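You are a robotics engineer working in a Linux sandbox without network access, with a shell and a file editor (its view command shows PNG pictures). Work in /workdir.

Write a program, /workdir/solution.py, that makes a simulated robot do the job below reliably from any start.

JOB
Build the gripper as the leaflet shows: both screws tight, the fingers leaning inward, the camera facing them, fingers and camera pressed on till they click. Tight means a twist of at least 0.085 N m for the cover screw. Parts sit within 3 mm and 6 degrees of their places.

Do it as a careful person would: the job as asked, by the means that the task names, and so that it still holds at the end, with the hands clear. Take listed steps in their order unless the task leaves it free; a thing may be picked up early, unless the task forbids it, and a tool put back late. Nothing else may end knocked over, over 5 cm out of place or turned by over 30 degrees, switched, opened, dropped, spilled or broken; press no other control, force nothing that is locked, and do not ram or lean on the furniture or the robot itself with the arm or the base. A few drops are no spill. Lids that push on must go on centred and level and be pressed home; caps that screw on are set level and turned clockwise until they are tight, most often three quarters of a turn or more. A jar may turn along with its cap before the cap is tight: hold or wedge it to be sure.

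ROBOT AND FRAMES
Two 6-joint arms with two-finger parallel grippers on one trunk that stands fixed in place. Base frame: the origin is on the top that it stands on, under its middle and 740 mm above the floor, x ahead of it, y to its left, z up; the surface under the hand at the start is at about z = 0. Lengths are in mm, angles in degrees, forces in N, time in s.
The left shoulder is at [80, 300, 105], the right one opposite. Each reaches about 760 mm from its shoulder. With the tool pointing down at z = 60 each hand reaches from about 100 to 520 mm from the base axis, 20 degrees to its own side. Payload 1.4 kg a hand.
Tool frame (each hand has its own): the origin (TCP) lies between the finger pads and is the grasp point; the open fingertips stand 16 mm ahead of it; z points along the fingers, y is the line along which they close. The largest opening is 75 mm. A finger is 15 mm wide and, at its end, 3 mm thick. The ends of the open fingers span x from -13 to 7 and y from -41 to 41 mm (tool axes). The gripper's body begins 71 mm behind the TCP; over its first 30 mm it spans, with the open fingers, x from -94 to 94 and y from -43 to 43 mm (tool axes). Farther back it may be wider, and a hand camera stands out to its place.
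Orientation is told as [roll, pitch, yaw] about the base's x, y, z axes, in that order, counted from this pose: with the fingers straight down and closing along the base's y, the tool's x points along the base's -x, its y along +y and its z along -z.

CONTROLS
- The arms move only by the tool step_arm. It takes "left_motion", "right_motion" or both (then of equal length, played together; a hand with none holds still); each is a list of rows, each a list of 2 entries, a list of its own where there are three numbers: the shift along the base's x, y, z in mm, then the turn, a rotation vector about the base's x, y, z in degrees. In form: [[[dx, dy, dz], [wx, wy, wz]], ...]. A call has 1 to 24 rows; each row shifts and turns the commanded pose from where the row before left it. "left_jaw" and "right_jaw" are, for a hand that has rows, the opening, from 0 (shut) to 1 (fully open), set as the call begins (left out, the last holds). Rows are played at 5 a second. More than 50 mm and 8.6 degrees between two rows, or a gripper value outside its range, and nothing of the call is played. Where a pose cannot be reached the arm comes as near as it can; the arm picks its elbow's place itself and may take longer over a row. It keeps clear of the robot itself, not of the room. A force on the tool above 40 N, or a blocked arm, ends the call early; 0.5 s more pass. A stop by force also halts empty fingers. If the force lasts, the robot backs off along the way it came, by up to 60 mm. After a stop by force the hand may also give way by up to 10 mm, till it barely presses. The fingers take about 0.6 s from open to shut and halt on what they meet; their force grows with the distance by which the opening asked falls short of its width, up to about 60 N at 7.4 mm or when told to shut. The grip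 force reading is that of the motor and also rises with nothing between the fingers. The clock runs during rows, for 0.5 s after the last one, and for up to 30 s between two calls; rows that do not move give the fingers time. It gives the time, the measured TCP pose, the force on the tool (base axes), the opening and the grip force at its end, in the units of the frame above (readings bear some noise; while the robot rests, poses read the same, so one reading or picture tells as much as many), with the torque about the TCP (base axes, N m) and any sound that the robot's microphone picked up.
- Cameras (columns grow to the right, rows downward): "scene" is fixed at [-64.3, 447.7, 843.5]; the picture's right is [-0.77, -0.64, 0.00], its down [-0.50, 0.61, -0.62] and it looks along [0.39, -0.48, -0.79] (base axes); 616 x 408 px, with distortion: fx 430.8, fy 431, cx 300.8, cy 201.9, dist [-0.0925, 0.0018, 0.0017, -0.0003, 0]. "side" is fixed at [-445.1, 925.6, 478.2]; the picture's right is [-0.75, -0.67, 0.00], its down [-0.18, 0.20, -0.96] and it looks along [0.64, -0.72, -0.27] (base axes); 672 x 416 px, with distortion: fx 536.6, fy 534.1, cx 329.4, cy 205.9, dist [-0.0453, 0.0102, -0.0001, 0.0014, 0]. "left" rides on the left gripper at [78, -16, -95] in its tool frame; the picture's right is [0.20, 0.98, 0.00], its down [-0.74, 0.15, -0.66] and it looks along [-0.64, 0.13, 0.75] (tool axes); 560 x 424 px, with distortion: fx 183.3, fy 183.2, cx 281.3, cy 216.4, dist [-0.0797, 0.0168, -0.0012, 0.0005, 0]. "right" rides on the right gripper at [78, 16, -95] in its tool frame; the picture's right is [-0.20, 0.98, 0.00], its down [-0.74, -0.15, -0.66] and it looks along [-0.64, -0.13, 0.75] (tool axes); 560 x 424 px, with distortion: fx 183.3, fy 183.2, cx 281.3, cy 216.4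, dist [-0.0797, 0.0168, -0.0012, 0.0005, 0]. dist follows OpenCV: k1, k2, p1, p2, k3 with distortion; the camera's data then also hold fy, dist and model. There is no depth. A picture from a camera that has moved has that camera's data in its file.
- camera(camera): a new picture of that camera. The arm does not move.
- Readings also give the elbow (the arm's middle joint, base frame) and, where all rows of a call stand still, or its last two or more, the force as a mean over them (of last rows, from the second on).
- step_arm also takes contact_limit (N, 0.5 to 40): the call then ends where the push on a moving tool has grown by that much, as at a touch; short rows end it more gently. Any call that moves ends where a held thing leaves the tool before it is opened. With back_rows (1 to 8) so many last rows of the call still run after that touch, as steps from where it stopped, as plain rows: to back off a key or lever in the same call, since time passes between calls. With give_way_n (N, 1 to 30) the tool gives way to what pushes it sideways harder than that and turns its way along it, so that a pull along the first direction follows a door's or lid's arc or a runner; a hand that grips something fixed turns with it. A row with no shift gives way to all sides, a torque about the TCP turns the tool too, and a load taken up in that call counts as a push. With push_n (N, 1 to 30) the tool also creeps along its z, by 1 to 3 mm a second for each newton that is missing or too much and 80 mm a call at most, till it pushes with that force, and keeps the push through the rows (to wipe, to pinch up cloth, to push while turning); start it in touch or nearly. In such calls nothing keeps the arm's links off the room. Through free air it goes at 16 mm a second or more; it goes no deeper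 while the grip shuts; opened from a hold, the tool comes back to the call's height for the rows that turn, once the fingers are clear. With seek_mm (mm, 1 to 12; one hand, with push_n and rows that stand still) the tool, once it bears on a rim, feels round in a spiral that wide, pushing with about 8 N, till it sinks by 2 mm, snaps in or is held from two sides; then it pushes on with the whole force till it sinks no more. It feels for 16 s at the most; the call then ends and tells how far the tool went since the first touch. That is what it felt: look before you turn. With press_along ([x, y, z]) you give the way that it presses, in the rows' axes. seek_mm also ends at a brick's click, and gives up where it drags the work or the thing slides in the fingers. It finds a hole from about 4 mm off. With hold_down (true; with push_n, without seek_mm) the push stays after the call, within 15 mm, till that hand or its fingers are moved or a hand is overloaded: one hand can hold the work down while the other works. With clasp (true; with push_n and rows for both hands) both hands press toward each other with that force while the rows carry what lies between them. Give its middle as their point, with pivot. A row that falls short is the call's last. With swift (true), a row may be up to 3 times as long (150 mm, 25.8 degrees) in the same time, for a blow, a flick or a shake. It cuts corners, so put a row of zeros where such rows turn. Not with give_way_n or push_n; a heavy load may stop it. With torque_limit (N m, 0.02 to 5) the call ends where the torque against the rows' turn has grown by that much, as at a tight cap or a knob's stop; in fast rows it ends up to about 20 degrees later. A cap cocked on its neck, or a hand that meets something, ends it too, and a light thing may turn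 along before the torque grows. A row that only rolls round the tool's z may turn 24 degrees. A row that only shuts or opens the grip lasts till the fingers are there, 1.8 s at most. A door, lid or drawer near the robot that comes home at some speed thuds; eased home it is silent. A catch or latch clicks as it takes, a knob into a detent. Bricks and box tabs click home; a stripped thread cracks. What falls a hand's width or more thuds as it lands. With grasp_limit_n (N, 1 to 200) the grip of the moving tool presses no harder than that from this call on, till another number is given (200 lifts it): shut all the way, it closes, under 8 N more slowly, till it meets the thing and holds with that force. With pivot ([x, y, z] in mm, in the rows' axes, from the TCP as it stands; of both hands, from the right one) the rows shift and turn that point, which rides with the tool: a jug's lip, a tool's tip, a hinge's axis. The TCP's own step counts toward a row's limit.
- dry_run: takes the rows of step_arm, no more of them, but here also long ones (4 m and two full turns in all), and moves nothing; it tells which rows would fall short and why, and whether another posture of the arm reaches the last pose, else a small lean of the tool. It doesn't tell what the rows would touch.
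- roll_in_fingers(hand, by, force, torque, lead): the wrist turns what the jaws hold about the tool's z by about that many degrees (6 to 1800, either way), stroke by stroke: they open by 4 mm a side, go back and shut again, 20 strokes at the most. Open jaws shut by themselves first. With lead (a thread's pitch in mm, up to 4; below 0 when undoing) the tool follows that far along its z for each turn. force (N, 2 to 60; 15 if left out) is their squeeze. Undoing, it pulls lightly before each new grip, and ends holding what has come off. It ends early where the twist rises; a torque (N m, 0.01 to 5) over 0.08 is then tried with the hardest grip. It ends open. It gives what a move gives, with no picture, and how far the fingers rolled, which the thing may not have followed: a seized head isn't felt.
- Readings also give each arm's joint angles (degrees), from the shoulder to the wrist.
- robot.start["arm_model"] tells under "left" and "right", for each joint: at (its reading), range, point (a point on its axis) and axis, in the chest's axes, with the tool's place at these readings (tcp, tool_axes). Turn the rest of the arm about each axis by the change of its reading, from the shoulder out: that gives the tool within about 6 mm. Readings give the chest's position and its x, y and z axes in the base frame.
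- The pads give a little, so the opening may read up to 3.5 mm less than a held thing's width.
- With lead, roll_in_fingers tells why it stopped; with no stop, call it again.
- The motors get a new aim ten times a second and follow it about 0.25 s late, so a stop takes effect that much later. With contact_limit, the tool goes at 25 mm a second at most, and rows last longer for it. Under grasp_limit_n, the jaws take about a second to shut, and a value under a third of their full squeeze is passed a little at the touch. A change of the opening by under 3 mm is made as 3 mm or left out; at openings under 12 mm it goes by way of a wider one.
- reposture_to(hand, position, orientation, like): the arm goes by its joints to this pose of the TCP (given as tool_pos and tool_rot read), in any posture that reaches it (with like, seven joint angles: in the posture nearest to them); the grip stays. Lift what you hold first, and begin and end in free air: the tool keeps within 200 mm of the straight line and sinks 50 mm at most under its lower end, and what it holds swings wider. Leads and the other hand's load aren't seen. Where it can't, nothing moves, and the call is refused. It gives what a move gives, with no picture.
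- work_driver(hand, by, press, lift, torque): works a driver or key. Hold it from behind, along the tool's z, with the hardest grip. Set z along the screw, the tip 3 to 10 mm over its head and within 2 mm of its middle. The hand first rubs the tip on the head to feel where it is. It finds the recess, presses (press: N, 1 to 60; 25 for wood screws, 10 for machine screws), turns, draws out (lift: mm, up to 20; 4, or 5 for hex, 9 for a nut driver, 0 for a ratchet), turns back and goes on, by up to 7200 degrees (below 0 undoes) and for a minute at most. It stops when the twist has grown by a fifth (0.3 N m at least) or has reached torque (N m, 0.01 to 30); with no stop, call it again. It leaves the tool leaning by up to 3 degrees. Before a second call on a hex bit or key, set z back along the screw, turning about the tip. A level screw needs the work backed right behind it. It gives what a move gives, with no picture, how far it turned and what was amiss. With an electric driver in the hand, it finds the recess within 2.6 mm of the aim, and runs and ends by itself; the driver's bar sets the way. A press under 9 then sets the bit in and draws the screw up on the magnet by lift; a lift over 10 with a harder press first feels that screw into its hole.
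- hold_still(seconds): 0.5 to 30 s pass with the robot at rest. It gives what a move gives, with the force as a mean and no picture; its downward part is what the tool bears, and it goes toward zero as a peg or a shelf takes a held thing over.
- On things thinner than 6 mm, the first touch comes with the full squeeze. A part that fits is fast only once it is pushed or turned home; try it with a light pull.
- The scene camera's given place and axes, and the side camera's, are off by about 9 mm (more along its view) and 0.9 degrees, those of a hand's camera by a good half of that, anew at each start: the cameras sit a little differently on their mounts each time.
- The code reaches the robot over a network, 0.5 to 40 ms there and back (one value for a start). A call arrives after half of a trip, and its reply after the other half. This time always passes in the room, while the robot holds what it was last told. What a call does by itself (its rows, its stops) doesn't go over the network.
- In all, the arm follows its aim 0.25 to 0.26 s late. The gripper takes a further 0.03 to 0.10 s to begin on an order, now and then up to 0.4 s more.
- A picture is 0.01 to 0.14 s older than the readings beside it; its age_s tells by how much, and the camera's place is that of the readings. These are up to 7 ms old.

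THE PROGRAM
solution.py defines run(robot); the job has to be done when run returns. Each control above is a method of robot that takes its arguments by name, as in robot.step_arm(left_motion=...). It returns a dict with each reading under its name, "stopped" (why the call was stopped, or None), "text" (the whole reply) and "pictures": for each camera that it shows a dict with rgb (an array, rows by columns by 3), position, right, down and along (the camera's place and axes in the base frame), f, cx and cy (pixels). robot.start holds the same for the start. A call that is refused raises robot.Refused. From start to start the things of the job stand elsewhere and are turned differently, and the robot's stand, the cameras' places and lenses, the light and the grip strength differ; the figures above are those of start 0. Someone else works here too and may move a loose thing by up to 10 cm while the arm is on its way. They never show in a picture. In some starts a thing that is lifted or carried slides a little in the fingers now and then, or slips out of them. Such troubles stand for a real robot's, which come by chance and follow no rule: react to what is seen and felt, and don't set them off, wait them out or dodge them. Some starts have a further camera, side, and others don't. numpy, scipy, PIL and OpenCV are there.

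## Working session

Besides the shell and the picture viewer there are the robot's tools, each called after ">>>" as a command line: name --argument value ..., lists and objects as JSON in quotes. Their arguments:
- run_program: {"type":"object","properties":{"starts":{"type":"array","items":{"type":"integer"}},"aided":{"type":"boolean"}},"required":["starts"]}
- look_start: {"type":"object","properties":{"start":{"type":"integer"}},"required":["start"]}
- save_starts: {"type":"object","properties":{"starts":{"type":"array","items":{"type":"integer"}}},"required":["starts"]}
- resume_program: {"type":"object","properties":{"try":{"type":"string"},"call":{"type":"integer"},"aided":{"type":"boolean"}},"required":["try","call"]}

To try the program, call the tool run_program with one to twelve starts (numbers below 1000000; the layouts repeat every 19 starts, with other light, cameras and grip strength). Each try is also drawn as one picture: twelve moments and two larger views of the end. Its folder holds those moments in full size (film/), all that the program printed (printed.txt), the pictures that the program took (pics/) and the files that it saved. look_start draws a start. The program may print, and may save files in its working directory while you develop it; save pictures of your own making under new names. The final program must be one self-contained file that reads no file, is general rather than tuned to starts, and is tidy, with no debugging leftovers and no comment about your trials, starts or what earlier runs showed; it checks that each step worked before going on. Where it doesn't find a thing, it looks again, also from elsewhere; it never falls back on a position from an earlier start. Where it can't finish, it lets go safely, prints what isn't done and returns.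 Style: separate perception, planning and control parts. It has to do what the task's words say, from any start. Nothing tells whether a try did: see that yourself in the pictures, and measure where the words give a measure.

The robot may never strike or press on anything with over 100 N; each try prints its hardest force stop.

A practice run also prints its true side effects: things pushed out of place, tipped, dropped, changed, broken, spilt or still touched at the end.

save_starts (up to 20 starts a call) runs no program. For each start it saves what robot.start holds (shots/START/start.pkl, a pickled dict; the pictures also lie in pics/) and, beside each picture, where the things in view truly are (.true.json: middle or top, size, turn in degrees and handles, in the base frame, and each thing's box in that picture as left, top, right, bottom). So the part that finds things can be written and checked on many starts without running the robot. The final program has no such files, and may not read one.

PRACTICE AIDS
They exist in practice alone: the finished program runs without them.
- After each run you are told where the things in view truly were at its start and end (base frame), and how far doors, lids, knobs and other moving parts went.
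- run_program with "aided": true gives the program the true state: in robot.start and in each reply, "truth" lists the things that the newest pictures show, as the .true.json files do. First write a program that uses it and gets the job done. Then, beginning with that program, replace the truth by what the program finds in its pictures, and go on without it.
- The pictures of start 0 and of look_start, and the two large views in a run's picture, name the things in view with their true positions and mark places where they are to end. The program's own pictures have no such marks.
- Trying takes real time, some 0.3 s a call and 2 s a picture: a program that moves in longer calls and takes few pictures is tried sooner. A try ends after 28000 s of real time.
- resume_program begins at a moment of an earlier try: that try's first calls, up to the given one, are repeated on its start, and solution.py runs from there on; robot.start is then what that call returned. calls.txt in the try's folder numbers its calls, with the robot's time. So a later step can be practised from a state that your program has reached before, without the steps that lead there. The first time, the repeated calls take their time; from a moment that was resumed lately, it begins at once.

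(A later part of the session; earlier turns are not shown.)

```bash
cd /workdir; cat src/f_belief.py src/g_scene.py src/h_clutter.py
```

```text
# ----------------------------------------------------------------------------
# Perception: where the hands, their cameras and the things truly are
# ----------------------------------------------------------------------------

HANDS = ("left", "right")


def read_pose(reading, hand):
    axes = Rotation.from_euler("xyz", reading[hand + "_tool_rot"], degrees=True).as_matrix()
    return frame(axes @ TOOL_DOWN, reading[hand + "_tool_pos"])


def camera_pose(data):
    return frame(orthonormal(np.array([data["right"], data["down"], data["along"]]).T), data["position"])


def spread(*sigmas):
    return np.diag(np.square(np.array(sigmas, float)))


@dataclass(eq=False)
class Thing:
    """Its pose is in the base frame, or in the tool frame while a hand holds it."""
    kind: "Kind"
    pose: np.ndarray
    rows: slice
    hand: str = None
    fitted: bool = False

    @property
    def points(self):
        """A few points spread over it."""
        points = self.kind.shape.point
        return apply(self.pose, points[::len(points) // 24 + 1])


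class Belief:
    """A Kalman filter over the arms' errors, the cameras' mounts and the things' poses.

    An arm's errors are its joints' offsets, their play, and the misplacement of its foot.
    """
    SAG = [0, 0.85, -1.7, 1.5, 0, 0] + [0] * 6 + [0, 0, -6, 0, -0.85, 0]
    OFFSET = [0.5, 0.35, 0.5, 2.5, 1.2, 2.5]
    PLAY = [0.1, 0.03, 0.03, 0.06, 0.06, 0.07]
    FADE = [0.5, 15, 15, 15, 10, 5]
    FOOT = [12, 4, 2.5, 0.3, 0.3, 0.01]

    def __init__(self, start):
        chest = shift(start["chest position"])
        self.chains = {hand: Chain(start["arm_model"][hand], chest) for hand in HANDS}
        self.mounts = {hand: inv(read_pose(start, hand)) @ camera_pose(start["pictures"][hand]) for hand in HANDS}
        self.errors = {hand: np.array(self.SAG) for hand in HANDS}
        self.last = {hand: self.posture(start, hand) for hand in HANDS}
        self.things = []
        self.cov = np.zeros((0, 0))
        self.arm_rows = {hand: self._grow(spread(*self.OFFSET, *self.PLAY, *self.FOOT)) for hand in HANDS}
        self.mount_rows = {hand: self._grow(spread(4, 4, 6, 0.3, 0.3, 0.3)) for hand in HANDS}
        for hand in HANDS:
            self.absorb(partial(self.tool, hand, self.last[hand]), read_pose(start, hand), spread(0.4, 0.4, 0.3, 0, 0, 0))

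    def _grow(self, block):
        size = len(self.cov)
        self.cov = np.pad(self.cov, (0, len(block)))
        self.cov[size:, size:] = block
        return slice(size, len(self.cov))

    def posture(self, reading, hand):
        """The joint angles that give the pose as it is read."""
        angles = np.array(reading[hand + "_joint angles"])[JOINTS]
        return self.chains[hand].solve(read_pose(reading, hand), angles)[0][0]

    def add(self, kind, pose, doubt):
        self.things.append(Thing(kind, pose, self._grow(doubt)))
        return self.things[-1]

    def reset(self, thing, pose, doubt, hand=None):
        self.cov[thing.rows], self.cov[:, thing.rows] = 0, 0
        self.cov[thing.rows, thing.rows] = doubt
        thing.pose, thing.hand = pose, hand

    def loosen(self, thing, doubt):
        self.cov[thing.rows, thing.rows] += doubt

    def moved(self, hand, posture):
        """Lets the play of the joints fade as the arm moves on."""
        kept = np.exp(-norm(posture - self.last[hand]) / np.array(self.FADE))
        rows = np.arange(6, 12) + self.arm_rows[hand].start
        self.errors[hand][6:12] *= kept
        self.cov[rows] *= kept[:, None]
        self.cov[:, rows] *= kept
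        self.cov[rows, rows] += (1 - kept ** 2) * np.square(self.PLAY)
        self.last[hand] = posture

    def arm(self, hand):
        """The arm as it truly moves for given readings of its joints."""
        chain, errors = self.chains[hand], self.errors[hand]
        return chain.corrected(shift(chain.foot) @ nudge(errors[12:]) @ shift(-chain.foot), errors[:6] + errors[6:12])

    def tool(self, hand, posture):
        """The tool's true pose, and how that depends on what the filter holds."""
        arm = self.arm(hand)
        tool = arm.pose(posture)
        by_joint = (arm.rates(posture, tool[:3, 3]).reshape(6, 2, 3) @ tool[:3, :3]).reshape(6, 6).T
        slope = np.zeros((6, len(self.cov)))
        slope[:, self.arm_rows[hand]] = np.hstack([by_joint, by_joint, adjoint(inv(tool) @ shift(arm.foot))])
        return tool, slope

    def camera(self, hand, posture):
        tool, slope = self.tool(hand, posture)
        slope = adjoint(inv(self.mounts[hand])) @ slope
        slope[:, self.mount_rows[hand]] += np.eye(6)
        return tool @ self.mounts[hand], slope

    def located(self, thing, postures):
        pose, slope = thing.pose, np.zeros((6, len(self.cov)))
        if thing.hand:
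            tool, slope = self.tool(thing.hand, postures[thing.hand])
            pose, slope = tool @ thing.pose, adjoint(inv(thing.pose)) @ slope
        slope[:, thing.rows] += np.eye(6)
        return pose, slope

    def relative(self, thing, other, postures):
        """The thing's pose in the other's axes."""
        (pose, slope), (base, by_base) = self.located(thing, postures), self.located(other, postures)
        pose = inv(base) @ pose
        return pose, slope - adjoint(inv(pose)) @ by_base

    def hand_over(self, thing, hand, postures):
        """From now on the thing goes with that hand, or with the table if there is none."""
        pose, slope = self.located(thing, postures)
        if hand:
            tool, by_tool = self.tool(hand, postures[hand])
            pose = inv(tool) @ pose
            slope = slope - adjoint(inv(pose)) @ by_tool
        link = slope @ self.cov
        self.cov[thing.rows], self.cov[:, thing.rows] = link, link.T
        self.cov[thing.rows, thing.rows] = link @ slope.T
        thing.pose, thing.hand = pose, hand

    def seen(self, thing, picture):
        """The thing's pose in the camera's axes."""
        camera, by_camera = self.camera(picture.hand, picture.postures[picture.hand])
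        pose, slope = self.located(thing, picture.postures)
        pose = inv(camera) @ pose
        return pose, slope - adjoint(inv(pose)) @ by_camera

    def seen_hand(self, hand):
        slope = np.zeros((6, len(self.cov)))
        slope[:, self.mount_rows[hand]] = -adjoint(self.mounts[hand])
        return inv(self.mounts[hand]), slope

    def aim(self, picture):
        """Tells a picture where it was taken from."""
        picture.eye = inv(self.mounts[picture.hand])
        picture.view = inv(self.camera(picture.hand, picture.postures[picture.hand])[0])

    def _apply(self, step):
        for hand in HANDS:
            self.errors[hand] = self.errors[hand] + step[self.arm_rows[hand]]
            self.mounts[hand] = self.mounts[hand] @ nudge(step[self.mount_rows[hand]])
        for thing in self.things:
            thing.pose = thing.pose @ nudge(step[thing.rows])

    def absorb(self, predict, pose, information, pull=np.zeros(6)):
        """Takes in a measured pose; predict gives the expected one and its slope."""
        total = np.zeros(len(self.cov))
        for _ in range(2):
            expected, slope = predict()
            link = self.cov @ slope.T
            gain = link @ np.linalg.inv(np.eye(6) + information @ slope @ link)
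            step = gain @ (pull + information @ (as_step(inv(expected) @ pose) + slope @ total))
            self._apply(step - total)
            total = step
        self.cov -= gain @ information @ link.T
        self.cov = (self.cov + self.cov.T) / 2

    def assume(self, predict, pose, sigmas, about=(0, 0, 0)):
        """Takes in that a pose is known, to within sigmas for shifts of a point and turns about it."""
        into = adjoint(shift(np.negative(about)))
        self.absorb(predict, pose, into.T @ np.diag(1 / np.square(sigmas)) @ into)

    def in_hand(self, thing):
        slope = np.zeros((6, len(self.cov)))
        slope[:, thing.rows] = np.eye(6)
        return thing.pose, slope

    def clamp(self, thing, hold):
        """Takes in that the jaws have centred a part and squared it to their pads."""
        grip = hold.grip
        axes = frame(rot([0, 0, grip.yaw]), [*grip.at, grip.low + grip.bite / 2])
        away = as_step(inv(thing.pose @ axes) @ inv(hold.pose) @ axes)
        squared = np.array([0, 1, 0, 1, 0, grip.flat])
        pose = thing.pose @ axes @ nudge(away * squared) @ inv(axes)
        self.loosen(thing, adjoint(axes) @ spread(0.25, 30, 0.25, 30, 0.5, 30 if grip.flat else 1.5) @ adjoint(axes).T)
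        into = adjoint(inv(axes))
        self.absorb(partial(self.in_hand, thing), pose, into.T @ np.diag(squared * 25.0) @ into)

    def surprise(self, predict, pose, information):
        """By how many standard deviations a measured pose misses the expected one."""
        expected, slope = predict()
        miss = as_step(inv(expected) @ pose)
        return np.sqrt(miss @ np.linalg.solve(np.eye(6) + information @ slope @ self.cov @ slope.T, information @ miss))


# ----------------------------------------------------------------------------
# Perception: finding and following the things on the table
# ----------------------------------------------------------------------------

CELL = 3.0
TABLE = np.stack(np.meshgrid(np.arange(-150, 720, CELL), np.arange(-620, 620, CELL), indexing="ij"), -1)


def on_table(picture, height):
    """The pixels of the table's cells at that height, and how well the picture shows each."""
    points = apply(picture.view, np.dstack([TABLE, np.full(TABLE.shape[:2], height)])).astype(np.float32)
    pixels, distance = picture.project(points).astype(np.float32), norm(points, axis=2)
    steepness = (inv(picture.view)[2, 3] - height) / distance
    weight = cv2.remap(picture.clear(), pixels, None, cv2.INTER_NEAREST) * (points[..., 2] > 30)
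    return pixels, weight * ramp(steepness, 0.25, 0.6) * np.minimum(1, (280 / distance) ** 2)


def colour_share(pictures, colour, height):
    """For each cell of the table, the share of the views that see that colour there."""
    votes, total = 0, 0.05
    for picture in pictures:
        pixels, weight = on_table(picture, height)
        found, wood = (cv2.remap(picture.colour(c), pixels, None, cv2.INTER_LINEAR) for c in (colour, WOOD))
        votes = votes + weight * found
        total = total + weight * (0.2 + 0.8 * np.minimum(found + wood, 1))
    return (votes / total).astype(np.float32)


def blurred(cells, radius):
    return cv2.GaussianBlur(cells, (0, 0), max(radius / CELL, 0.5))


def turns_of(kind, step):
    return np.arange(0, kind.period, step) if kind.period else [0.0]


class Scene:
    """What is known of the table, and the ways of learning more from pictures."""

    def __init__(self, start):
        self.belief = Belief(start)
        self.pictures = []

    def all(self, kind):
        return [thing for thing in self.belief.things if thing.kind is kind]

    @property
    def housing(self):
        return self.all(HOUSING)[0]

    def occluders(self, picture, but=None):
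        found = picture.own_hand()
        for thing in self.belief.things:
            if thing is not but:
                found.append((thing.kind.shape, self.belief.seen(thing, picture)[0]))
        return found

    def bared(self, eye, points, but=None):
        """Which of the points no thing on the table hides from there."""
        bare = np.ones(len(points), bool)
        for thing in self.belief.things:
            if thing is not but and not thing.hand:
                into = inv(thing.pose)
                bare &= ~thing.kind.shape.hides(apply(into, eye), apply(into, points), 2)
        return bare

    def see_own_hand(self, picture):
        """Learns how the camera sits on the hand from the fingers that it shows."""
        predict = partial(self.belief.seen_hand, picture.hand)
        expected, slope = predict()
        jaws = Shape.joined([(jaw, shift([0, side * picture.openings[picture.hand] / 2, 0]))
                             for side, jaw in JAWS.items()]).finish(1.5)
        doubt = slope @ self.belief.cov @ slope.T
        starts = [shift([0, 0, depth * np.sqrt(doubt[0, 0] / 25)]) @ expected for depth in (0, -8, 8)]
        fits = [fit_shape(picture, jaws, expected, doubt, [(PALM, start)], start) for start in starts]
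        fit = max(filter(None, fits), key=lambda fit: fit.agreement, default=None)
        if fit and fit.agreement > 0.6:
            self.belief.absorb(predict, fit.pose, fit.information, fit.pull)
        self.belief.aim(picture)
        return fit

    def follow(self, thing, picture, start=None):
        """Takes in what a picture tells of a thing, if it shows it about where it should be."""
        self.belief.moved(picture.hand, picture.postures[picture.hand])
        self.belief.aim(picture)
        predict = partial(self.belief.seen, thing, picture)
        expected, slope = predict()
        fit = fit_shape(picture, thing.kind.shape, expected, slope @ self.belief.cov @ slope.T,
                        self.occluders(picture, thing), start)
        if not fit or fit.agreement < 0.65 or fit.score < 0.2 or (fit.bare < 0.3 and not thing.fitted):
            return None
        if self.belief.surprise(predict, fit.pose, fit.information) > 6:
            return None
        self.belief.absorb(predict, fit.pose, fit.information, fit.pull)
        self.belief.aim(picture)
        return fit

    def seeds(self, kind, pictures, floor):
        """Places on the table that have this kind's colour and about its size."""
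        size = kind.shape.high - kind.shape.low
        radius = np.sqrt(size[0] * size[1]) / 2
        height = min(0.6 * size[2], 15) if radius < 25 else 4
        share = colour_share(pictures, kind.colour, height)
        if radius > 25 and self.all(HOUSING):
            share *= self.boxes().gap(np.dstack([TABLE, np.full(TABLE.shape, [height, 0])])) > 0
        merit = blurred(share, 0.55 * radius) - blurred(share, 1.2 * radius + 6)
        merit *= ramp(blurred(floor, radius + 10), 0.1, 0.3)
        peaks = (merit == cv2.dilate(merit, np.ones((7, 7)))) & (merit > 0.07)
        return TABLE[peaks][np.argsort(-merit[peaks])]

    def views_of(self, point, colour, pictures, count=3):
        """The pictures that show that colour at that point best, from different sides."""
        choices = []
        for picture in pictures:
            seen = apply(picture.view, point)
            pixel = picture.project(seen)
            if picture.shows(seen, 12):
                around = pixel + np.mgrid[-4:5, -4:5].reshape(2, -1).T
                shown = sample(picture.clear(), around).mean() * min(1, 0.1 + 8 * sample(picture.colour(colour), around).mean())
                toward = unit(inv(picture.view)[:3, 3] - point)
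                choices.append([shown * ramp(toward[2], 0.2, 0.5) / norm(seen), toward, picture])
        chosen = []
        while len(chosen) < count and choices:
            merit, toward, picture = choices.pop(int(np.argmax([choice[0] for choice in choices])))
            if merit < 1 / 900:
                break
            chosen.append(picture)
            for choice in choices:
                choice[0] *= 0.6 + 0.4 * ramp(norm(choice[1] - toward), 0, 0.6)
        return chosen

    def guesses(self, kind, poses, reach, views, others):
        """Each of the poses slid over the table to where it suits the views best, the best first."""
        step = max(1.2, reach / 8)
        steps = np.arange(-int(reach / step), int(reach / step) + 1) * step
        grid = np.stack(np.meshgrid(steps, steps, indexing="ij"), -1)
        found = []
        for pose in poses:
            total = 0
            for picture in views:
                outline = Outline(picture, kind.shape, picture.view @ pose, others[picture], most=120)
                moved = np.tensordot(grid, [outline.flow(pose[k, :3]) for k in (0, 1)], 1)
                gap = max(1.3, step * picture.focal[0] / norm(outline.pose[:3, 3]))
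                score = outline.colour_score(moved, gap) + (outline.edge_score(moved) if step < 2 else 0)
                total = total + (score + cv2.dilate(score, np.ones((3, 3)))) / 2
            best = np.unravel_index(total.argmax(), total.shape)
            found.append((total[best] / len(views), shift([*grid[best], 0]) @ pose))
        return sorted(found, key=lambda guess: -guess[0])

    def judge(self, kind, pose, views, others, doubt):
        """Fits a guess in each view; gives its merit and the mean of the fitted poses."""
        fits = [(picture, fit_shape(picture, kind.shape, picture.view @ pose, doubt, others[picture])) for picture in views]
        fits = [(picture, fit) for picture, fit in fits if fit]
        if not fits:
            return 0.0, pose
        merits = np.array([fit.agreement * fit.score for _, fit in fits])
        weights = np.array([fit.bare for _, fit in fits])
        steps = [as_step(inv(picture.view @ pose) @ fit.pose) for picture, fit in fits]
        step = np.average(steps, 0, np.maximum(merits * weights, 1e-3) ** 2)
        up = pose[2, :3]
        step = np.r_[step[:3] - up * (step[:3] @ up), up * (step[3:] @ up)]
        return merits @ weights / (weights.sum() + 0.3), pose @ nudge(step)

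    def identify(self, kind, place, pictures, height=0.0, but=None):
        """The likeliest pose of such a thing standing near that place, and its merit."""
        shape, large = kind.shape, kind.shape.radius > 60
        views = self.views_of(np.array([*place, height + min(shape.middle[2], 14)]), kind.colour, pictures)
        if not views:
            return 0.0, None
        others = {picture: self.occluders(picture, but) for picture in views}
        poses = [upright(*place, height, turn) @ shift(-shape.middle * [1, 1, 0])
                 for turn in turns_of(kind, 7.5 if large or kind is PINION else 15)]
        for reach in (30, 30, 10) if large else (4 + 0.25 * shape.radius,):
            guesses = self.guesses(kind, poses, reach, views, others)
            poses = [pose for _, pose in guesses[:8]]
        doubt = spread(4, 4, 3, 1, 1, 4) if large else spread(1.5, 1.5, 1.5, 0.5, 0.5, 6)
        chosen = []
        for score, pose in guesses:
            if len(chosen) < 3 and score > max(0.08, 0.7 * guesses[0][0]) and all(
                    abs(wrap(yaw_of(pose) - yaw_of(other), kind.period)) > 20 for other in chosen):
                chosen.append(pose)
        return max((self.judge(kind, pose, views, others, doubt) for pose in chosen),
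                   key=lambda result: result[0], default=(0.0, None))

    def housing_fit(self, view, place):
        """The housing as one picture shows it near that place, however far the arm may err."""
        poses = [upright(*place, 0, turn) for turn in turns_of(HOUSING, 7.5)]
        guesses = self.guesses(HOUSING, poses, 30, [view], {view: view.own_hand()})[:3]
        for aside, (_, pose) in itertools.product([(0, 0), *disc(36, sides=6)], guesses):
            start = view.view @ shift([*aside, 0]) @ pose
            fit = fit_shape(view, HOUSING.shape, start, spread(9, 9, 8, 3, 3, 4), view.own_hand())
            if fit and fit.agreement > 0.78 and fit.score > 0.5:
                return fit
        return None

    def locate_housing(self, hand):
        """Finds the housing in one hand's pictures, which also tells how that arm errs."""
        pictures = [picture for picture in self.pictures if picture.hand == hand]
        seeds = self.seeds(HOUSING, pictures, colour_share(pictures, WOOD, 0))[:3]
        for seed in [known.pose[:2, 3] for known in self.all(HOUSING)] + list(seeds):
            fits = [(view, self.housing_fit(view, seed)) for view in self.views_of(np.array([*seed, 30]), PALE, pictures, 4)]
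            fits = sorted(((view, fit) for view, fit in fits if fit), key=lambda entry: -entry[1].score * entry[1].bare)
            log("housing", hand, [(fit.agreement, fit.score) for _, fit in fits])
            if fits and not self.all(HOUSING):
                pose = inv(fits[0][0].view) @ fits[0][1].pose
                self.belief.add(HOUSING, upright(*pose[:2, 3], 0, yaw_of(pose)), spread(30, 30, 0.05, 0.02, 0.02, 5))
            if any(self.follow(self.housing, view, fit.pose) for view, fit in fits):
                for picture in sorted(pictures, key=lambda picture: norm(apply(picture.view, self.housing.pose[:3, 3]))):
                    self.follow(self.housing, picture)
                for picture in self.pictures:
                    self.belief.aim(picture)
                return True
        return False

    def boxes(self, but=None):
        return Boxes([(thing.pose, *corners) for thing in self.belief.things
                      if not thing.hand and thing is not but for corners in thing.kind.boxes])

    def taken(self, point, margin=3, but=None):
        """Whether a point lies in a known thing on the table."""
        return self.boxes(but).gap(np.array([[*point, margin]]))[0] < 0

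    def ground(self, place):
        """The height of what a thing would stand on there."""
        x, y, _ = apply(inv(self.housing.pose), [*place, 0])
        return 8.0 if abs(x) < 80 and abs(y - 9) < 61 else 0.0

    def search(self, kind, pictures):
        """Adds the things of this kind that the pictures show and that are not yet known."""
        floor = colour_share(pictures, WOOD, 0)
        if kind is SCREW:
            floor[norm(TABLE - self.housing.pose[:2, 3], axis=2) < 100] = 1
        seeds = [seed for seed in self.seeds(kind, pictures, floor) if not self.taken([*seed, self.ground(seed) + 3], 0)]
        found = [self.identify(kind, seed, pictures, self.ground(seed)) for seed in seeds[:40 if kind is SCREW else 8]]
        self.debug = [(round(m, 2), None if p is None else p[:2, 3].round().tolist()) for m, p in found]
        for merit, pose in sorted(found, key=lambda result: -result[0]):
            if merit > (0.12 if kind is PINION else 0.2) and len(self.all(kind)) < kind.count and not self.taken(apply(pose, kind.boxes[0].mean(0)), 0):
                thing = self.belief.add(kind, pose, spread(3, 3, 0.1, 0.1, 0.1, 5))
                for picture in self.views_of(apply(pose, kind.boxes[0].mean(0)), kind.colour, pictures, 4):
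                    self.follow(thing, picture)

    def find_post(self, pictures):
        """The post stands in the holder, on the side of the key with the red handle."""
        def redness(pose):
            top = apply(pose, [62, 0, 100])
            views = self.views_of(top, RED, pictures)
            return sum(sample(view.colour(RED), view.project(apply(view.view, [top])))[0] for view in views)

        holder = self.all(HOLDER)[0].pose
        holder = max((holder, holder @ upright(0, 0, 0, 180)), key=redness)
        self.belief.add(KEY, holder @ shift([62, 0, 4]), spread(2, 2, 1, 1, 1, 5))
        post = self.belief.add(POST, holder @ shift([15, 0, 4.3]), spread(2, 2, 0.3, 0.5, 0.5, 2))
        for picture in self.views_of(apply(post.pose, [0, 0, 60]), PALE, pictures):
            self.follow(post, picture)


class Clutter:
    """Whatever else stands about: the space through which no picture has shown the table."""
    STEP, TOP = 10.0, 340.0
    CORNER = np.array([-250.0, -750.0, 0.0])
    SIZE = (110, 151, 50)

    def __init__(self, scene):
        cells = self.CORNER + self.STEP * np.stack(np.indices(self.SIZE), -1)
        ground = cells[:, :, 0]
        beside = scene.boxes().gap(np.dstack([ground, np.full(ground.shape[:2], 30)])) < 0
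        low = cells[:, :, :25].astype(np.float32)
        free = sum(self.seen_through(scene, picture, low, beside) for picture in scene.pictures) > 0.5
        height = np.where(free.any(2), self.STEP * free.argmax(2), self.TOP)
        for chain in scene.belief.chains.values():
            swept = norm(ground - chain.foot, axis=2) < 380
            height[swept] = np.minimum(height[swept], 130)
        height = ndimage.grey_opening(height, 2)
        height = np.minimum(height, self.leaning(scene, ground, height))
        self.height = np.where(ground[..., 0] > 350, ndimage.grey_closing(height, (1, 11)), height)
        self.distance = self.STEP * ndimage.distance_transform_edt(cells[..., 2] >= self.height[..., None])

    @staticmethod
    def seen_through(scene, picture, cells, beside):
        """Which cells the picture shows against the table; beside known things, against those too."""
        known = np.zeros(picture.rgb.shape[:2], np.uint8)
        for thing in scene.belief.things:
            for low, high in thing.kind.boxes:
                corners = apply(picture.view @ thing.pose, list(itertools.product(*zip(low - 3, high + 3))))
                if corners[:, 2].min() > 20:
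                    cv2.fillConvexPoly(known, cv2.convexHull(picture.project(corners).astype(np.int32)), 1)
        masks = np.dstack([picture.colour(WOOD), np.maximum(picture.colour(WOOD), cv2.dilate(known, np.ones((3, 3))))])
        masks = cv2.erode((cv2.blur(masks * picture.clear()[..., None], (3, 3)) > 0.5).astype(np.uint8), np.ones((3, 3)))
        points = apply(picture.view, cells)
        seen = sample(masks, picture.project(points))
        downward = inv(picture.view)[2, 3] - cells[..., 2] > 0.2 * norm(points, axis=-1)
        return np.where(beside[..., None], seen[..., 1], seen[..., 0]) * picture.shows(points) * downward

    def leaning(self, scene, ground, height):
        """How high the leaflet can be, as it leans away from the robot; what is not pale may be upright."""
        pale = sample(colour_share(scene.pictures, PALE, 10), (ground[..., 1::-1] - TABLE[0, 0, ::-1]) / CELL)
        pale = ndimage.uniform_filter(pale, (3, 7))
        limit = np.full(height.shape, self.TOP)
        for row in range(1, len(limit) - 2):
            foot = (height[row - 1] < 20) & (pale[row + 2] > 0.5) & (ground[row, :, 0] > 350)
            limit[row] = np.where(foot, 2 * self.STEP, np.minimum(limit[row - 1] + 1.9 * self.STEP, self.TOP))
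        return ndimage.maximum_filter(limit * (height >= 20), (1, 3))

    def gap(self, balls):
        places = (balls[..., :3].reshape(-1, 3) - self.CORNER) / self.STEP
        distance = ndimage.map_coordinates(self.distance, places.T, order=1, mode="nearest")
        return distance.reshape(balls.shape[:-1]) - balls[..., 3] - self.STEP
```

```bash
cd /workdir; cat src/i_plan.py
```

```text
@dataclass
class Grip:
    """A way to take a standing part: the tool's heading on it, its width there, and the band that the pads cover.

    The pads' middle lies at that place on the part, or lip beside it. Only a firm grip serves to fit the part.
    """
    yaw: float
    width: float
    low: float
    bite: float
    flat: bool = True
    lip: float = 0.0
    at: tuple = (0, 0)
    firm: bool = True

    def fits(self, opening):
        """Whether jaws that have stopped at that opening can be holding the part."""
        return self.width - 4 < opening < self.width + 2

    def pose(self, pitch):
        """The tool's pose in the part's axes."""
        depths = np.linspace(15.5, -11, 54)
        rear = np.interp(-depths, -JAW_PROFILE[:, 0], JAW_PROFILE[:, 1])
        pad = np.array([[x, 0, z] for z, back in zip(depths, rear) for x in np.arange(JAW_FRONT, back, -0.5)])
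        axes = tool_axes(self.yaw, pitch)
        pad = pad @ axes.T
        lowest = pad[:, 2].min()
        middle = pad[pad[:, 2] < lowest + self.bite].mean(0) + self.lip * axes[:, 0]
        return frame(axes, [*(self.at - middle[:2]), self.low - lowest])


def across(low, bite, y=None, x=None, **options):
    """The grips that close along a part's y or x, given its width that way."""
    return [Grip(yaw, width, low, bite, **options) for yaw, width in ((0, y), (180, y), (90, x), (-90, x)) if width]


def around(low, bite, width, step=30, lips=(0,)):
    return [Grip(yaw, width, low, bite, False, lip) for yaw in range(15, 375, step) for lip in lips]


SPARE = 9.0
PITCHES = (-35, -28, -20, -10, -4, 2, 10, 20, 30, 38, 45)
GRIPS = {MOTOR: across(16, 11, 24.2, 40), PINION: around(1.6, 7.4, 27.4), RACK: across(13, 13, 12, 10),
         COVER: around(6, 9, 21.9), SCREW: around(12.8, 5, 9.9, 15, (0, 3, -3)),
         FINGER: across(4, 14, 22.1) + across(48.5, 11, 10, 6, at=(-19, 0), firm=False),
         TIP: across(7, 14, 18, 14) + across(14, 7, 18, 14, firm=False), POST: across(48, 18, 8, 14),
         CAMERA: across(12, 20, x=42) + across(14, 14, y=32, at=(0, -4))}


@dataclass(eq=False)
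class Hold:
    """Which hand takes a part, and the tool's pose in the part's axes."""
    hand: str
    grip: Grip
    pose: np.ndarray
    liking: float


def holds_of(kind):
    """The holds in which the open hand keeps clear of the part itself."""
    part, holds = Boxes([(np.eye(4), *corners) for corners in kind.boxes]), []
    for grip, pitch in itertools.product(GRIPS[kind], PITCHES):
        pose = grip.pose(pitch)
        if part.gap(carried(pose[None], hand_balls(grip.width + SPARE, np.array([78, 0, -95])))).min() > 0.5:
            holds += [Hold(hand, grip, pose, 1 - abs(pitch - 12) / 80 - abs(grip.lip) / 15 - 0.2 * (not grip.firm)) for hand in HANDS]
    return holds


HOLDS = {kind: holds_of(kind) for kind in GRIPS}


class Room:
    """All that one arm must keep clear of just now."""

    def __init__(self, scene, clutter, hand, postures, ignore=()):
        belief, other = scene.belief, HANDS[hand == "left"]
        self.arm, self.clutter, self.lens = belief.arm(hand), clutter, belief.mounts[hand][:3, 3]
        standing = [thing for thing in belief.things if not thing.hand and thing not in ignore]
        boxes = [(thing.pose, *corners) for thing in standing for corners in thing.kind.boxes]
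        boxes += [(np.eye(4), *box(3000, 3000, -200, 0)), (np.eye(4), *box(130, 90, 0, 700, (-25, 0))),
                  (belief.arm(other).pose(postures[other]), [-105, -65, -230], [110, 65, 25])]
        self.boxes = Boxes(boxes)
        self.other = [belief.arm(other).foot, *belief.arm(other).links(postures[other])[1][0, 1:4]]
        self.load = [part_balls(thing.kind, thing.pose) for thing in belief.things if thing.hand == hand]

    def gap(self, postures, opening, loaded=False):
        """For each posture, how far the arm keeps from everything."""
        tools, points, _ = self.arm.links(postures)
        hand = carried(tools, np.vstack([hand_balls(opening, self.lens)] + self.load * loaded))
        forearm = np.stack([points[:, 2] + (points[:, 3] - points[:, 2]) * t for t in (0.4, 0.6, 0.8, 1)] + [points[:, 4]], 1)
        balls = np.concatenate([hand, np.pad(forearm, ((0, 0), (0, 0), (0, 1)), constant_values=48)], 1)
        gap = self.boxes.gap(balls).min(1)
        if self.clutter:
            gap = np.minimum(gap, self.clutter.gap(balls).min(1) + 5)
        foot = np.broadcast_to(self.arm.foot, points[:, 1].shape)
        links = [(hand, foot, points[:, 1], 52), (hand, points[:, 1], points[:, 2], 42)]
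        links += [(balls, a[None], b[None], 62) for a, b in zip(self.other, self.other[1:])]
        return np.minimum.reduce([gap] + [gap_to_segment(*link).min(1) - radius for *link, radius in links])

    def free(self, a, b, opening, margin):
        """Whether the way between two postures is clear; near its ends it may be as tight as they are."""
        postures = np.linspace(a, b, int(np.abs(a - b).max() / 1.5) + 2)
        gap = self.gap(postures, opening, True)
        places = self.arm.links(postures)[0][:, :3, 3]
        needed = [gap[k] - 1 + 0.15 * norm(places - places[k], axis=1) for k in (0, -1)]
        return (gap > np.minimum(margin, np.minimum(*needed))).all()

    def lowest(self, posture):
        balls = carried(self.arm.links(posture)[0], np.vstack([JAW_BALLS] + self.load))
        return (balls[..., 2] - balls[..., 3]).min()

    def raised(self, posture, by):
        """A posture that holds the hand higher, or as nearly so as the joints allow."""
        goal, room = self.arm.solve(shift([0, 0, by]) @ self.arm.pose(posture), posture)
        if room[0] > 2:
            return goal[0]
        return np.clip(posture - np.array([0, 0.12, 0.07, 0, 0, 0]) * by, self.arm.low + 2, self.arm.high - 2)

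    def path(self, start, goal, opening):
        """Postures that lead from start to goal, or None."""
        heights = sorted(itertools.product((0, 25, 60, 100, 150), repeat=2), key=sum)
        near = np.abs(goal - start).max() < 12
        for margin, floor in ((22, 0 if near else 70), (10, 0)):
            sides = []
            for end in (start, goal):
                tops = {by: self.raised(end, by) if by else end for by in (0, 25, 60, 100, 150)}
                sides.append({by: top for by, top in tops.items() if self.lowest(top) > floor and (
                    not by or self.gap(top, opening, True)[0] > margin and self.free(end, top, opening, margin))})
            ways = [(sides[0][a], sides[1][b]) for a, b in heights if a in sides[0] and b in sides[1]]
            for first, last in ways:
                if self.free(first, last, opening, margin):
                    return [first, last, goal]
            for (first, last), lifted in itertools.product(ways[::-1][:3], (HIGH, HIGHER, FAR)):
                over = [np.r_[end[0], lifted, end[5]] for end in (first, last)]
                way = [first, *over, last]
                if self.gap(over, opening, True).min() > margin and all(
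                        self.free(a, b, opening, margin) for a, b in zip(way, way[1:])):
                    return way + [goal]
        return self.detour([[[end, top] for top in side.values()] for end, side in zip((start, goal), sides)], opening, margin)

    def detour(self, trees, opening, margin):
        """Grows two sets of ways by random steps until one of each can be joined."""
        chance = np.random.default_rng(0)
        for turn in range(600 if all(trees) else 0):
            own, far = trees[turn % 2], trees[1 - turn % 2]
            target = np.clip(far[0][0] + chance.normal(size=6) * [40, 40, 40, 40, 15, 60], self.arm.low + 3, self.arm.high - 3)
            way = min(own, key=lambda way: norm(way[-1] - target))
            step = way[-1] + 20 * unit(target - way[-1])
            if self.gap(step, opening, True)[0] > margin and self.free(way[-1], step, opening, margin):
                own.append(way + [step])
                other = min(far, key=lambda way: norm(way[-1] - step))
                if self.free(step, other[-1], opening, margin):
                    return self.shortened((own[-1] + other[::-1])[::1 - 2 * (turn % 2)], opening, margin)
        return None

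    def shortened(self, way, opening, margin):
        """The same way without the postures that it can do without."""
        kept = [1]
        while kept[-1] < len(way) - 2:
            kept.append(next(k for k in range(len(way) - 2, kept[-1], -1)
                             if k == kept[-1] + 1 or self.free(way[kept[-1]], way[k], opening, margin)))
        return [way[k] for k in kept] + way[-1:]


HIGHER, HIGH, FAR = [-7.7, 98.2, 81.5, 90], [7.9, 82.6, 79.5, 90], [16.9, 69.6, 75.5, 90]
PARKED = np.array([-15, *HIGHER, 0])
SURVEY = np.array([[turn, *bends, twist] for bends, turn, twist in (
    (HIGH, 5, 0), (FAR, 20, -85), (FAR, 25, 100), (HIGH, 50, 50), (HIGH, 50, -40), (HIGHER, 35, 112),
    (HIGHER, 30, 0), (HIGHER, -10, -100), (HIGHER, -10, 60), (HIGHER, -30, 0))])
SECOND_SURVEY = np.array([[turn, *FAR, twist] for turn, twist in itertools.product((25, 42, 60), (-60, 0, 60))])


@dataclass
class Move:
    """A thing is taken in a hold, to the wanted place of that number or else to a spot on the table."""
    merit: float
    thing: Thing
    hold: Hold
    place: int = None
    spot: np.ndarray = None


class Planner:
    """Chooses holds and ways for carrying a part from where it stands to where it is wanted."""
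    STROKE_STEP = 7.5

    def __init__(self, scene, postures):
        self.scene, self.postures, self.clutter = scene, postures, None
        self.doubts = {}

    def room(self, hand):
        return Room(self.scene, self.clutter, hand, self.postures)

    def free_room(self, hand, ignore=()):
        """The room that the arm has once the other stands aside."""
        return Room(self.scene, self.clutter, hand, dict.fromkeys(HANDS, PARKED), ignore)

    def merits(self, thing, poses, rise, wanted=None):
        """How well each hold can take or leave the thing at each of the poses; below zero it cannot."""
        holds = HOLDS[thing.kind]
        merits, groups = np.full((len(holds), len(poses)), -1.0), {}
        for k, hold in enumerate(holds):
            if wanted is None or wanted[k]:
                groups.setdefault((hold.hand, hold.grip.width), []).append(k)
        for (hand, width), rows in groups.items():
            room = self.free_room(hand, [thing])
            tools = np.array([pose @ holds[k].pose for k in rows for pose in poses])
            _, first, same = np.unique(tools.round(2).reshape(-1, 16) + 0.0, axis=0, return_index=True, return_inverse=True)
            merit, tools = np.ones(len(first)), tools[first]
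            for up in (rise, 0, 8, rise / 2):
                alive = np.flatnonzero(merit > 0)
                postures, spare = room.arm.solve(shift([0, 0, up]) @ tools[alive])
                good, gap = spare > 2.5, np.full(len(spare), -1.0)
                if good.any():
                    gap[good] = room.gap(postures[good], width + SPARE)
                worth = np.where(gap > -0.6, np.minimum(0.25 + gap / 3, 1) * np.minimum(0.2 + spare / 12, 1), -1)
                merit[alive] = np.minimum(merit[alive], worth)
            merits[rows] = merit[same].reshape(len(rows), -1)
        return merits.T * [hold.liking * self.doubts.get((thing, hold), 1) for hold in holds]

    def tried(self, move):
        """Should the thing have to be taken again, other holds come first."""
        for hold in HOLDS[move.thing.kind]:
            if hold.hand == move.hold.hand:
                unlike = norm(rotvec(hold.pose[:3, :3].T @ move.hold.pose[:3, :3]))
                self.doubts[move.thing, hold] = self.doubts.get((move.thing, hold), 1) * (0.5 + 0.5 * ramp(unlike, 0, 40))

    def spots(self, thing):
        """Free places on the table to set a thing down, those that both hands reach well first."""
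        places = np.array(list(itertools.product(range(150, 480, 40), range(-360, 361, 40), [30])), float)
        here = self.scene.belief.located(thing, self.postures)[0][:3, 3]
        balls = np.c_[places, np.full(len(places), thing.kind.shape.radius)]
        gap = np.minimum(self.scene.boxes(thing).gap(balls), self.clutter.gap(balls))
        cost = norm(places[:, :2] - [260, 0], axis=1) + 0.3 * norm(places - here, axis=1) - 3 * np.minimum(gap, 60)
        return [places[k, :2] for k in np.argsort(cost) if gap[k] > 15]

    def standings(self, thing, spot):
        return [upright(*spot, 0, yaw) @ shift(-thing.kind.shape.middle * [1, 1, 0]) for yaw in range(0, 360, 30)]

    def resting_place(self, thing, hold):
        """A pose on the table in which a held thing can be left."""
        wanted = [other is hold for other in HOLDS[thing.kind]]
        for spot in self.spots(thing):
            poses = self.standings(thing, spot)
            merits = self.merits(thing, poses, approach(thing.kind), wanted).max(1)
            if merits.max() > 0.1 * self.doubts.get((thing, hold), 1):
                return poses[merits.argmax()]
        raise Trouble(f"there is no room to set the {thing.kind.name} down")

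    def choose(self, things, places, rise):
        """The best way to bring one of the things toward one of the places: straight there, or to a spot for a new hold."""
        kind = things[0].kind
        taking = np.array([self.merits(thing, [thing.pose], approach(kind))[0] for thing in things])
        leaving = self.merits(things[0], places, rise, [hold.grip.firm for hold in HOLDS[kind]])
        merits = np.minimum(taking[:, None], leaving)
        which, where, how = np.unravel_index(merits.argmax(), merits.shape)
        best = Move(merits.max(), things[which], HOLDS[kind][how], where)
        leaving = leaving.max(0)
        for thing, take in zip(things, taking):
            for spot in self.spots(thing)[::2][:12]:
                if best.merit >= 0.33 * min(take.max(), leaving.max()):
                    break
                poses = self.standings(thing, spot)
                there = self.merits(thing, poses, approach(kind), (take > 0) | (leaving > 0))
                merits = 0.4 * np.minimum(np.minimum(take, there), np.minimum(there, leaving).max(1, keepdims=True))
                where, how = np.unravel_index(merits.argmax(), merits.shape)
                if merits.max() > best.merit:
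                    best = Move(merits.max(), thing, HOLDS[kind][how], spot=poses[where])
        return best

    def hiding_places(self, near):
        """Patches of the table to look at for a missing thing, and from how many sides."""
        housing = self.scene.housing.pose
        if near is not None:
            yield ring(disc(90, near[:2]), 10), 3
            yield from ((ring(disc(60, place), 10), 2) for place in disc(220, near[:2], 5))
        for x, y, length, width in ((0, 55, 130, 40), (0, -50, 130, 30), (78, 0, 25, 90), (-78, 0, 25, 90)):
            yield apply(housing, ring(oblong(length, width, 10, (x, y)), 15)), 2
        for holder in self.scene.all(HOLDER):
            for x, y, length, width in ((0, 38, 170, 10), (0, -38, 170, 10), (93, 0, 10, 60), (-93, 0, 10, 60)):
                yield apply(holder.pose, ring(oblong(length, width, 4, (x, y)), 15)), 2
        for x, y in itertools.product((470, 310, 150), range(-400, 401, 160)):
            yield ring(disc(120, (x, y)), 10), 2

    def viewpoints(self, points, but=None, backs=(60, 90, 130)):
        """Hands and tool poses that show the points from near by, the best first and the next from other sides."""
        middle, found = points.mean(0), []
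        stands = itertools.product(range(0, 360, 30), (5, 20, 35), backs)
        tools = np.array([frame(tool_axes(yaw, pitch), middle) @ shift([0, 0, -back]) for yaw, pitch, back in stands])
        for hand in HANDS:
            room = self.free_room(hand)
            postures, spare = room.arm.solve(tools)
            for tool in tools[(spare > 3) & (room.gap(postures, 45) > 12)]:
                eye = apply(tool, room.lens)
                found.append([self.scene.bared(eye, points, but).mean() / norm(eye - middle), unit(eye - middle), hand, tool])
        while found:
            _, side, hand, tool = found.pop(int(np.argmax([view[0] for view in found])))
            yield hand, tool
            for view in found:
                view[0] *= 0.3 + 0.7 * ramp(norm(view[1] - side), 0, 0.8)

    def stroke(self, screw, place):
        """The hand that can turn a screw farthest in one go, and its poses on the way, clockwise."""
        headings, best = np.arange(360, 0, -self.STROKE_STEP), (None, [])
        for pitch, hand in itertools.product((0, 7, 14), HANDS):
            tools = np.array([place @ Grip(heading, 9.9, 14.4, 4).pose(pitch) for heading in headings])
            room = self.free_room(hand, [screw])
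            postures, spare = room.arm.solve(tools)
            good = (spare > 4) & (room.gap(postures, 21) > -0.5)
            high = room.arm.solve(shift([0, 0, 25]) @ tools)[1] > 2
            for first in np.flatnonzero(good & high):
                rows = list(itertools.takewhile(lambda k: good[k], np.roll(np.arange(len(good)), -first)[:24]))
                while rows and not high[rows[-1]]:
                    rows.pop()
                if len(rows) > len(best[1]) + pitch / 4:
                    best = hand, tools[rows]
        return best


def approach(kind):
    """From how far above its hold a part is first looked at."""
    return max(kind.shape.high[2] - GRIPS[kind][0].low + 12, 30)
```

```bash
cd /workdir; cat src/j_control.py
```

```text
# ----------------------------------------------------------------------------
# Control
# ----------------------------------------------------------------------------

FULL_OPENING = 75.0
STILL = [[0.0, 0.0, 0.0], [0.0, 0.0, 0.0]]


class Trouble(Exception):
    """A step did not work out."""


class Lost(Trouble):
    """A thing of that kind has to be looked for, first around that place if one is known."""

    def __init__(self, message, kind, place):
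        super().__init__(message)
        self.kind, self.place = kind, place


class Rig:
    """The robot's newest readings, and its cameras."""

    def __init__(self, robot, belief):
        self.robot, self.belief = robot, belief
        self.postures, self.openings = {}, {}
        self.note(robot.start)

    def note(self, reading):
        self.reading = reading
        for hand in HANDS:
            self.postures[hand] = self.belief.posture(reading, hand)
            self.openings[hand] = reading[hand + "_opening"]

    def picture(self, hand, reply=None):
        reply = reply or self.robot.camera(camera=hand)
        picture = Picture(reply["pictures"][hand], hand, dict(self.postures), dict(self.openings))
        self.belief.moved(hand, picture.postures[hand])
        self.belief.aim(picture)
        return picture


class Arm:
    """Moves one arm by its joints, and makes up for their softness and friction."""
    STIFFNESS = np.radians([80, 80, 80, 10, 10, 10])
    FRICTION = np.array([0.2, 0.34, 0.32, 0.27, 0.28, 0.22])

    def __init__(self, rig, hand):
        self.rig, self.hand, self.chain = rig, hand, rig.belief.chains[hand]
        self.aim, self.sounds = self.posture, []
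        self.sag, self.sag_doubt = np.zeros(6), 0.1
        self.stiff = False

    @property
    def posture(self):
        return self.rig.postures[self.hand]

    @property
    def opening(self):
        return self.rig.openings[self.hand]

    @property
    def true(self):
        return self.rig.belief.arm(self.hand)

    @property
    def pose(self):
        return self.true.pose(self.posture)

    @property
    def force(self):
        reading = self.rig.reading
        return np.array(reading.get(self.hand + "_mean force", reading[self.hand + "_contact_force"]))

    def play(self, aims, rest=0, opening=None, **options):
        """Plays one row for each aim, and some still ones; tells whether a torque limit ended them."""
        aims = [self.aim, *aims]
        aims = aims[:1] + [aim for a, b in zip(aims, aims[1:]) for aim in np.linspace(a, b, self.rows_for(a, b) + 1)[1:]]
        aims += aims[-1:] * rest
        if opening is not None:
            options[self.hand + "_jaw"] = float(np.clip(opening / FULL_OPENING, 0, 1))
        for first in range(0, len(aims) - 1, 24):
            batch = aims[first:first + 25]
            poses = self.chain.links(batch)[0]
            rows = [[(b[:3, 3] - a[:3, 3]).round(5).tolist(), rotvec(b[:3, :3] @ a[:3, :3].T).round(5).tolist()]
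                    for a, b in zip(poses, poses[1:])]
            try:
                reply = self.rig.robot.step_arm(**{self.hand + "_motion": rows}, **options)
            except self.rig.robot.Refused as refusal:
                raise Trouble(f"the {self.hand} arm refused a move: {refusal}") from refusal
            self.rig.note(reply)
            self.sounds += [sound for sound in ("snap", "click") if sound in str(reply.get("heard"))]
            stopped = reply["stopped"] or next((key for key in reply if "out of reach" in key), None)
            if stopped:
                self.aim, self.sag_doubt = self.posture, 0.3
                if "torque" in stopped:
                    return True
                raise Trouble(f"the {self.hand} arm fell short: {stopped}")
            self.aim = batch[-1]
        return False

    def rows_for(self, start, goal):
        a, b = self.chain.links([start, goal])[0]
        return int(max(norm(b[:3, 3] - a[:3, 3]) / 48, norm(rotvec(b[:3, :3] @ a[:3, :3].T)) / 8.4)) + 1

    def eased(self, start, goal, pace):
        """Aims from start to goal that begin and end gently and go at most pace mm a row."""
        poses = self.chain.links(np.linspace(start, goal, 13))[0]
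        length = max(max(norm(b[:3, 3] - a[:3, 3]) / pace, norm(rotvec(b[:3, :3] @ a[:3, :3].T)) / 8)
                     for a, b in zip(poses, poses[1:])) * 12
        if length < 1:
            return [goal] * bool(length > 1e-6)
        count = int(length) + 3
        steps = np.minimum(np.minimum(np.arange(count) + 0.7, count - np.arange(count) - 0.3), 2)
        return list(start + (goal - start) * (np.cumsum(steps) / steps.sum())[:, None])

    def drag(self, lead):
        """How far friction keeps the joints behind an aim that led them by so much."""
        return self.FRICTION * np.tanh(lead / 0.5)

    def learn_sag(self, before):
        """Notes where the joints hang in free air, after a move from that posture."""
        self.sag_doubt += 0.001 + (0.02 * norm(self.posture - before)) ** 2
        gain = self.sag_doubt / (self.sag_doubt + 0.025)
        self.sag = self.sag + gain * (self.aim - self.posture - self.drag(self.aim - self.sag - before) - self.sag)
        self.sag_doubt *= 1 - gain

    def aim_for(self, posture, start):
        """The aim that brings the joints from start to that posture in free air."""
        lead = posture - start
        for _ in range(4):
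            lead = posture - start + self.drag(lead)
        return start + self.sag + lead

    def travel(self, path, opening=None, pace=40):
        stops = [self.posture]
        for posture in path:
            if np.abs(posture - stops[-1]).max() > 1e-3:
                stops.append(posture)
        ends = [self.aim] + [self.aim_for(b, a) for a, b in zip(stops, stops[1:])]
        self.play([aim for a, b in zip(ends, ends[1:]) for aim in self.eased(a, b, pace)], 1, opening)
        self.learn_sag(stops[max(len(stops) - 2, 0)])

    def solve(self, goal):
        (posture,), (room,) = self.true.solve(goal, self.posture)
        if room < 0.3:
            raise Trouble(f"the {self.hand} arm cannot reach that far")
        return posture

    def toward(self, goal):
        """One move toward a pose in free air."""
        before = self.posture
        aims = self.eased(self.aim, self.aim_for(self.solve(goal), before), 12)
        self.play(aims, int(not aims))
        self.learn_sag(before)

    def miss(self, goal, point):
        """By how much a point of the tool, and the tool's axes, fall short of a goal."""
        pose = self.pose
        return np.r_[apply(goal, point) - apply(pose, point), rotvec(goal[:3, :3] @ pose[:3, :3].T)]

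    def settle(self, goal, within=1.0, point=(0, 0, 10), tries=6):
        """Moves toward a pose again and again, until a point of the tool lies close to where it should."""
        for _ in range(tries):
            self.toward(goal)
            miss = self.miss(goal, point)
            if norm(miss[:2]) < within and abs(miss[2]) < max(within, 0.8) and norm(miss[3:]) < 0.6 + 0.3 * within:
                return True
        return False

    def strain(self, force, point, torque=(0, 0, 0)):
        """How far the joints' aims must lead them for the tool to exert a force at a point."""
        rates = self.true.rates(self.posture, point)
        return (np.degrees(rates[:, :3]) @ force / 1000 + rates[:, 3:] @ torque) / self.STIFFNESS

    def slide(self, poses, rest=1, **options):
        """Leads the tool through poses, one a row, without minding whether it can follow."""
        postures, room = self.true.solve(poses, self.posture)
        if room.min() < 0:
            raise Trouble(f"the {self.hand} arm cannot reach that far")
        lead = self.aim_for(postures[-1], self.posture) - postures[-1]
        return self.play(list(postures + lead), rest, **options)

    def rise(self, height):
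        """Goes straight up, gently at first, and no farther than the joints allow."""
        start = self.pose
        poses = np.array([shift([0, 0, height * share]) @ start for share in (0.07, 0.17, 0.33, 0.53, 0.75, 0.92, 1)])
        poses = poses[self.true.solve(poses, self.posture)[1] > 0.5]
        if len(poses):
            self.slide(poses)

    def twist_through(self, tools):
        """Turns what the jaws hold through these poses; tells up to which one, and the torque (N m) that then held against it."""
        stopped = self.slide(tools[1:len(tools) - 4 * self.stiff], 0, torque_limit=0.2)
        reached = int(np.argmax((tools[:, :3, :3] * self.pose[:3, :3]).sum((1, 2))))
        self.stiff = stopped or self.rig.reading[self.hand + "_moment"][2] > 0.12
        if not self.stiff or reached + 4 >= len(tools):
            return reached, 0.0
        twists = []
        for reached in range(reached + 1, reached + 5):
            self.slide(tools[reached:reached + 1], 0)
            twists.append(self.rig.reading[self.hand + "_moment"][2])
        log("twists", reached, twists)
        return reached, np.mean(twists[1:])

    def push(self, pose, force, point, rest=2, pace=6):
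        """Holds the tool at a pose and presses downward at a point of it."""
        aim = self.solve(pose) + self.sag + self.strain(-force * EZ, apply(pose, point))
        self.play(self.eased(self.aim, aim, pace), rest)

    def relax(self):
        """Ends all pushing where the tool stands."""
        self.play(self.eased(self.aim, self.posture + self.sag, 10), 1)

    def jaws(self, opening, rows=2, **options):
        self.play([], rows, opening, **options)
        return self.opening
```

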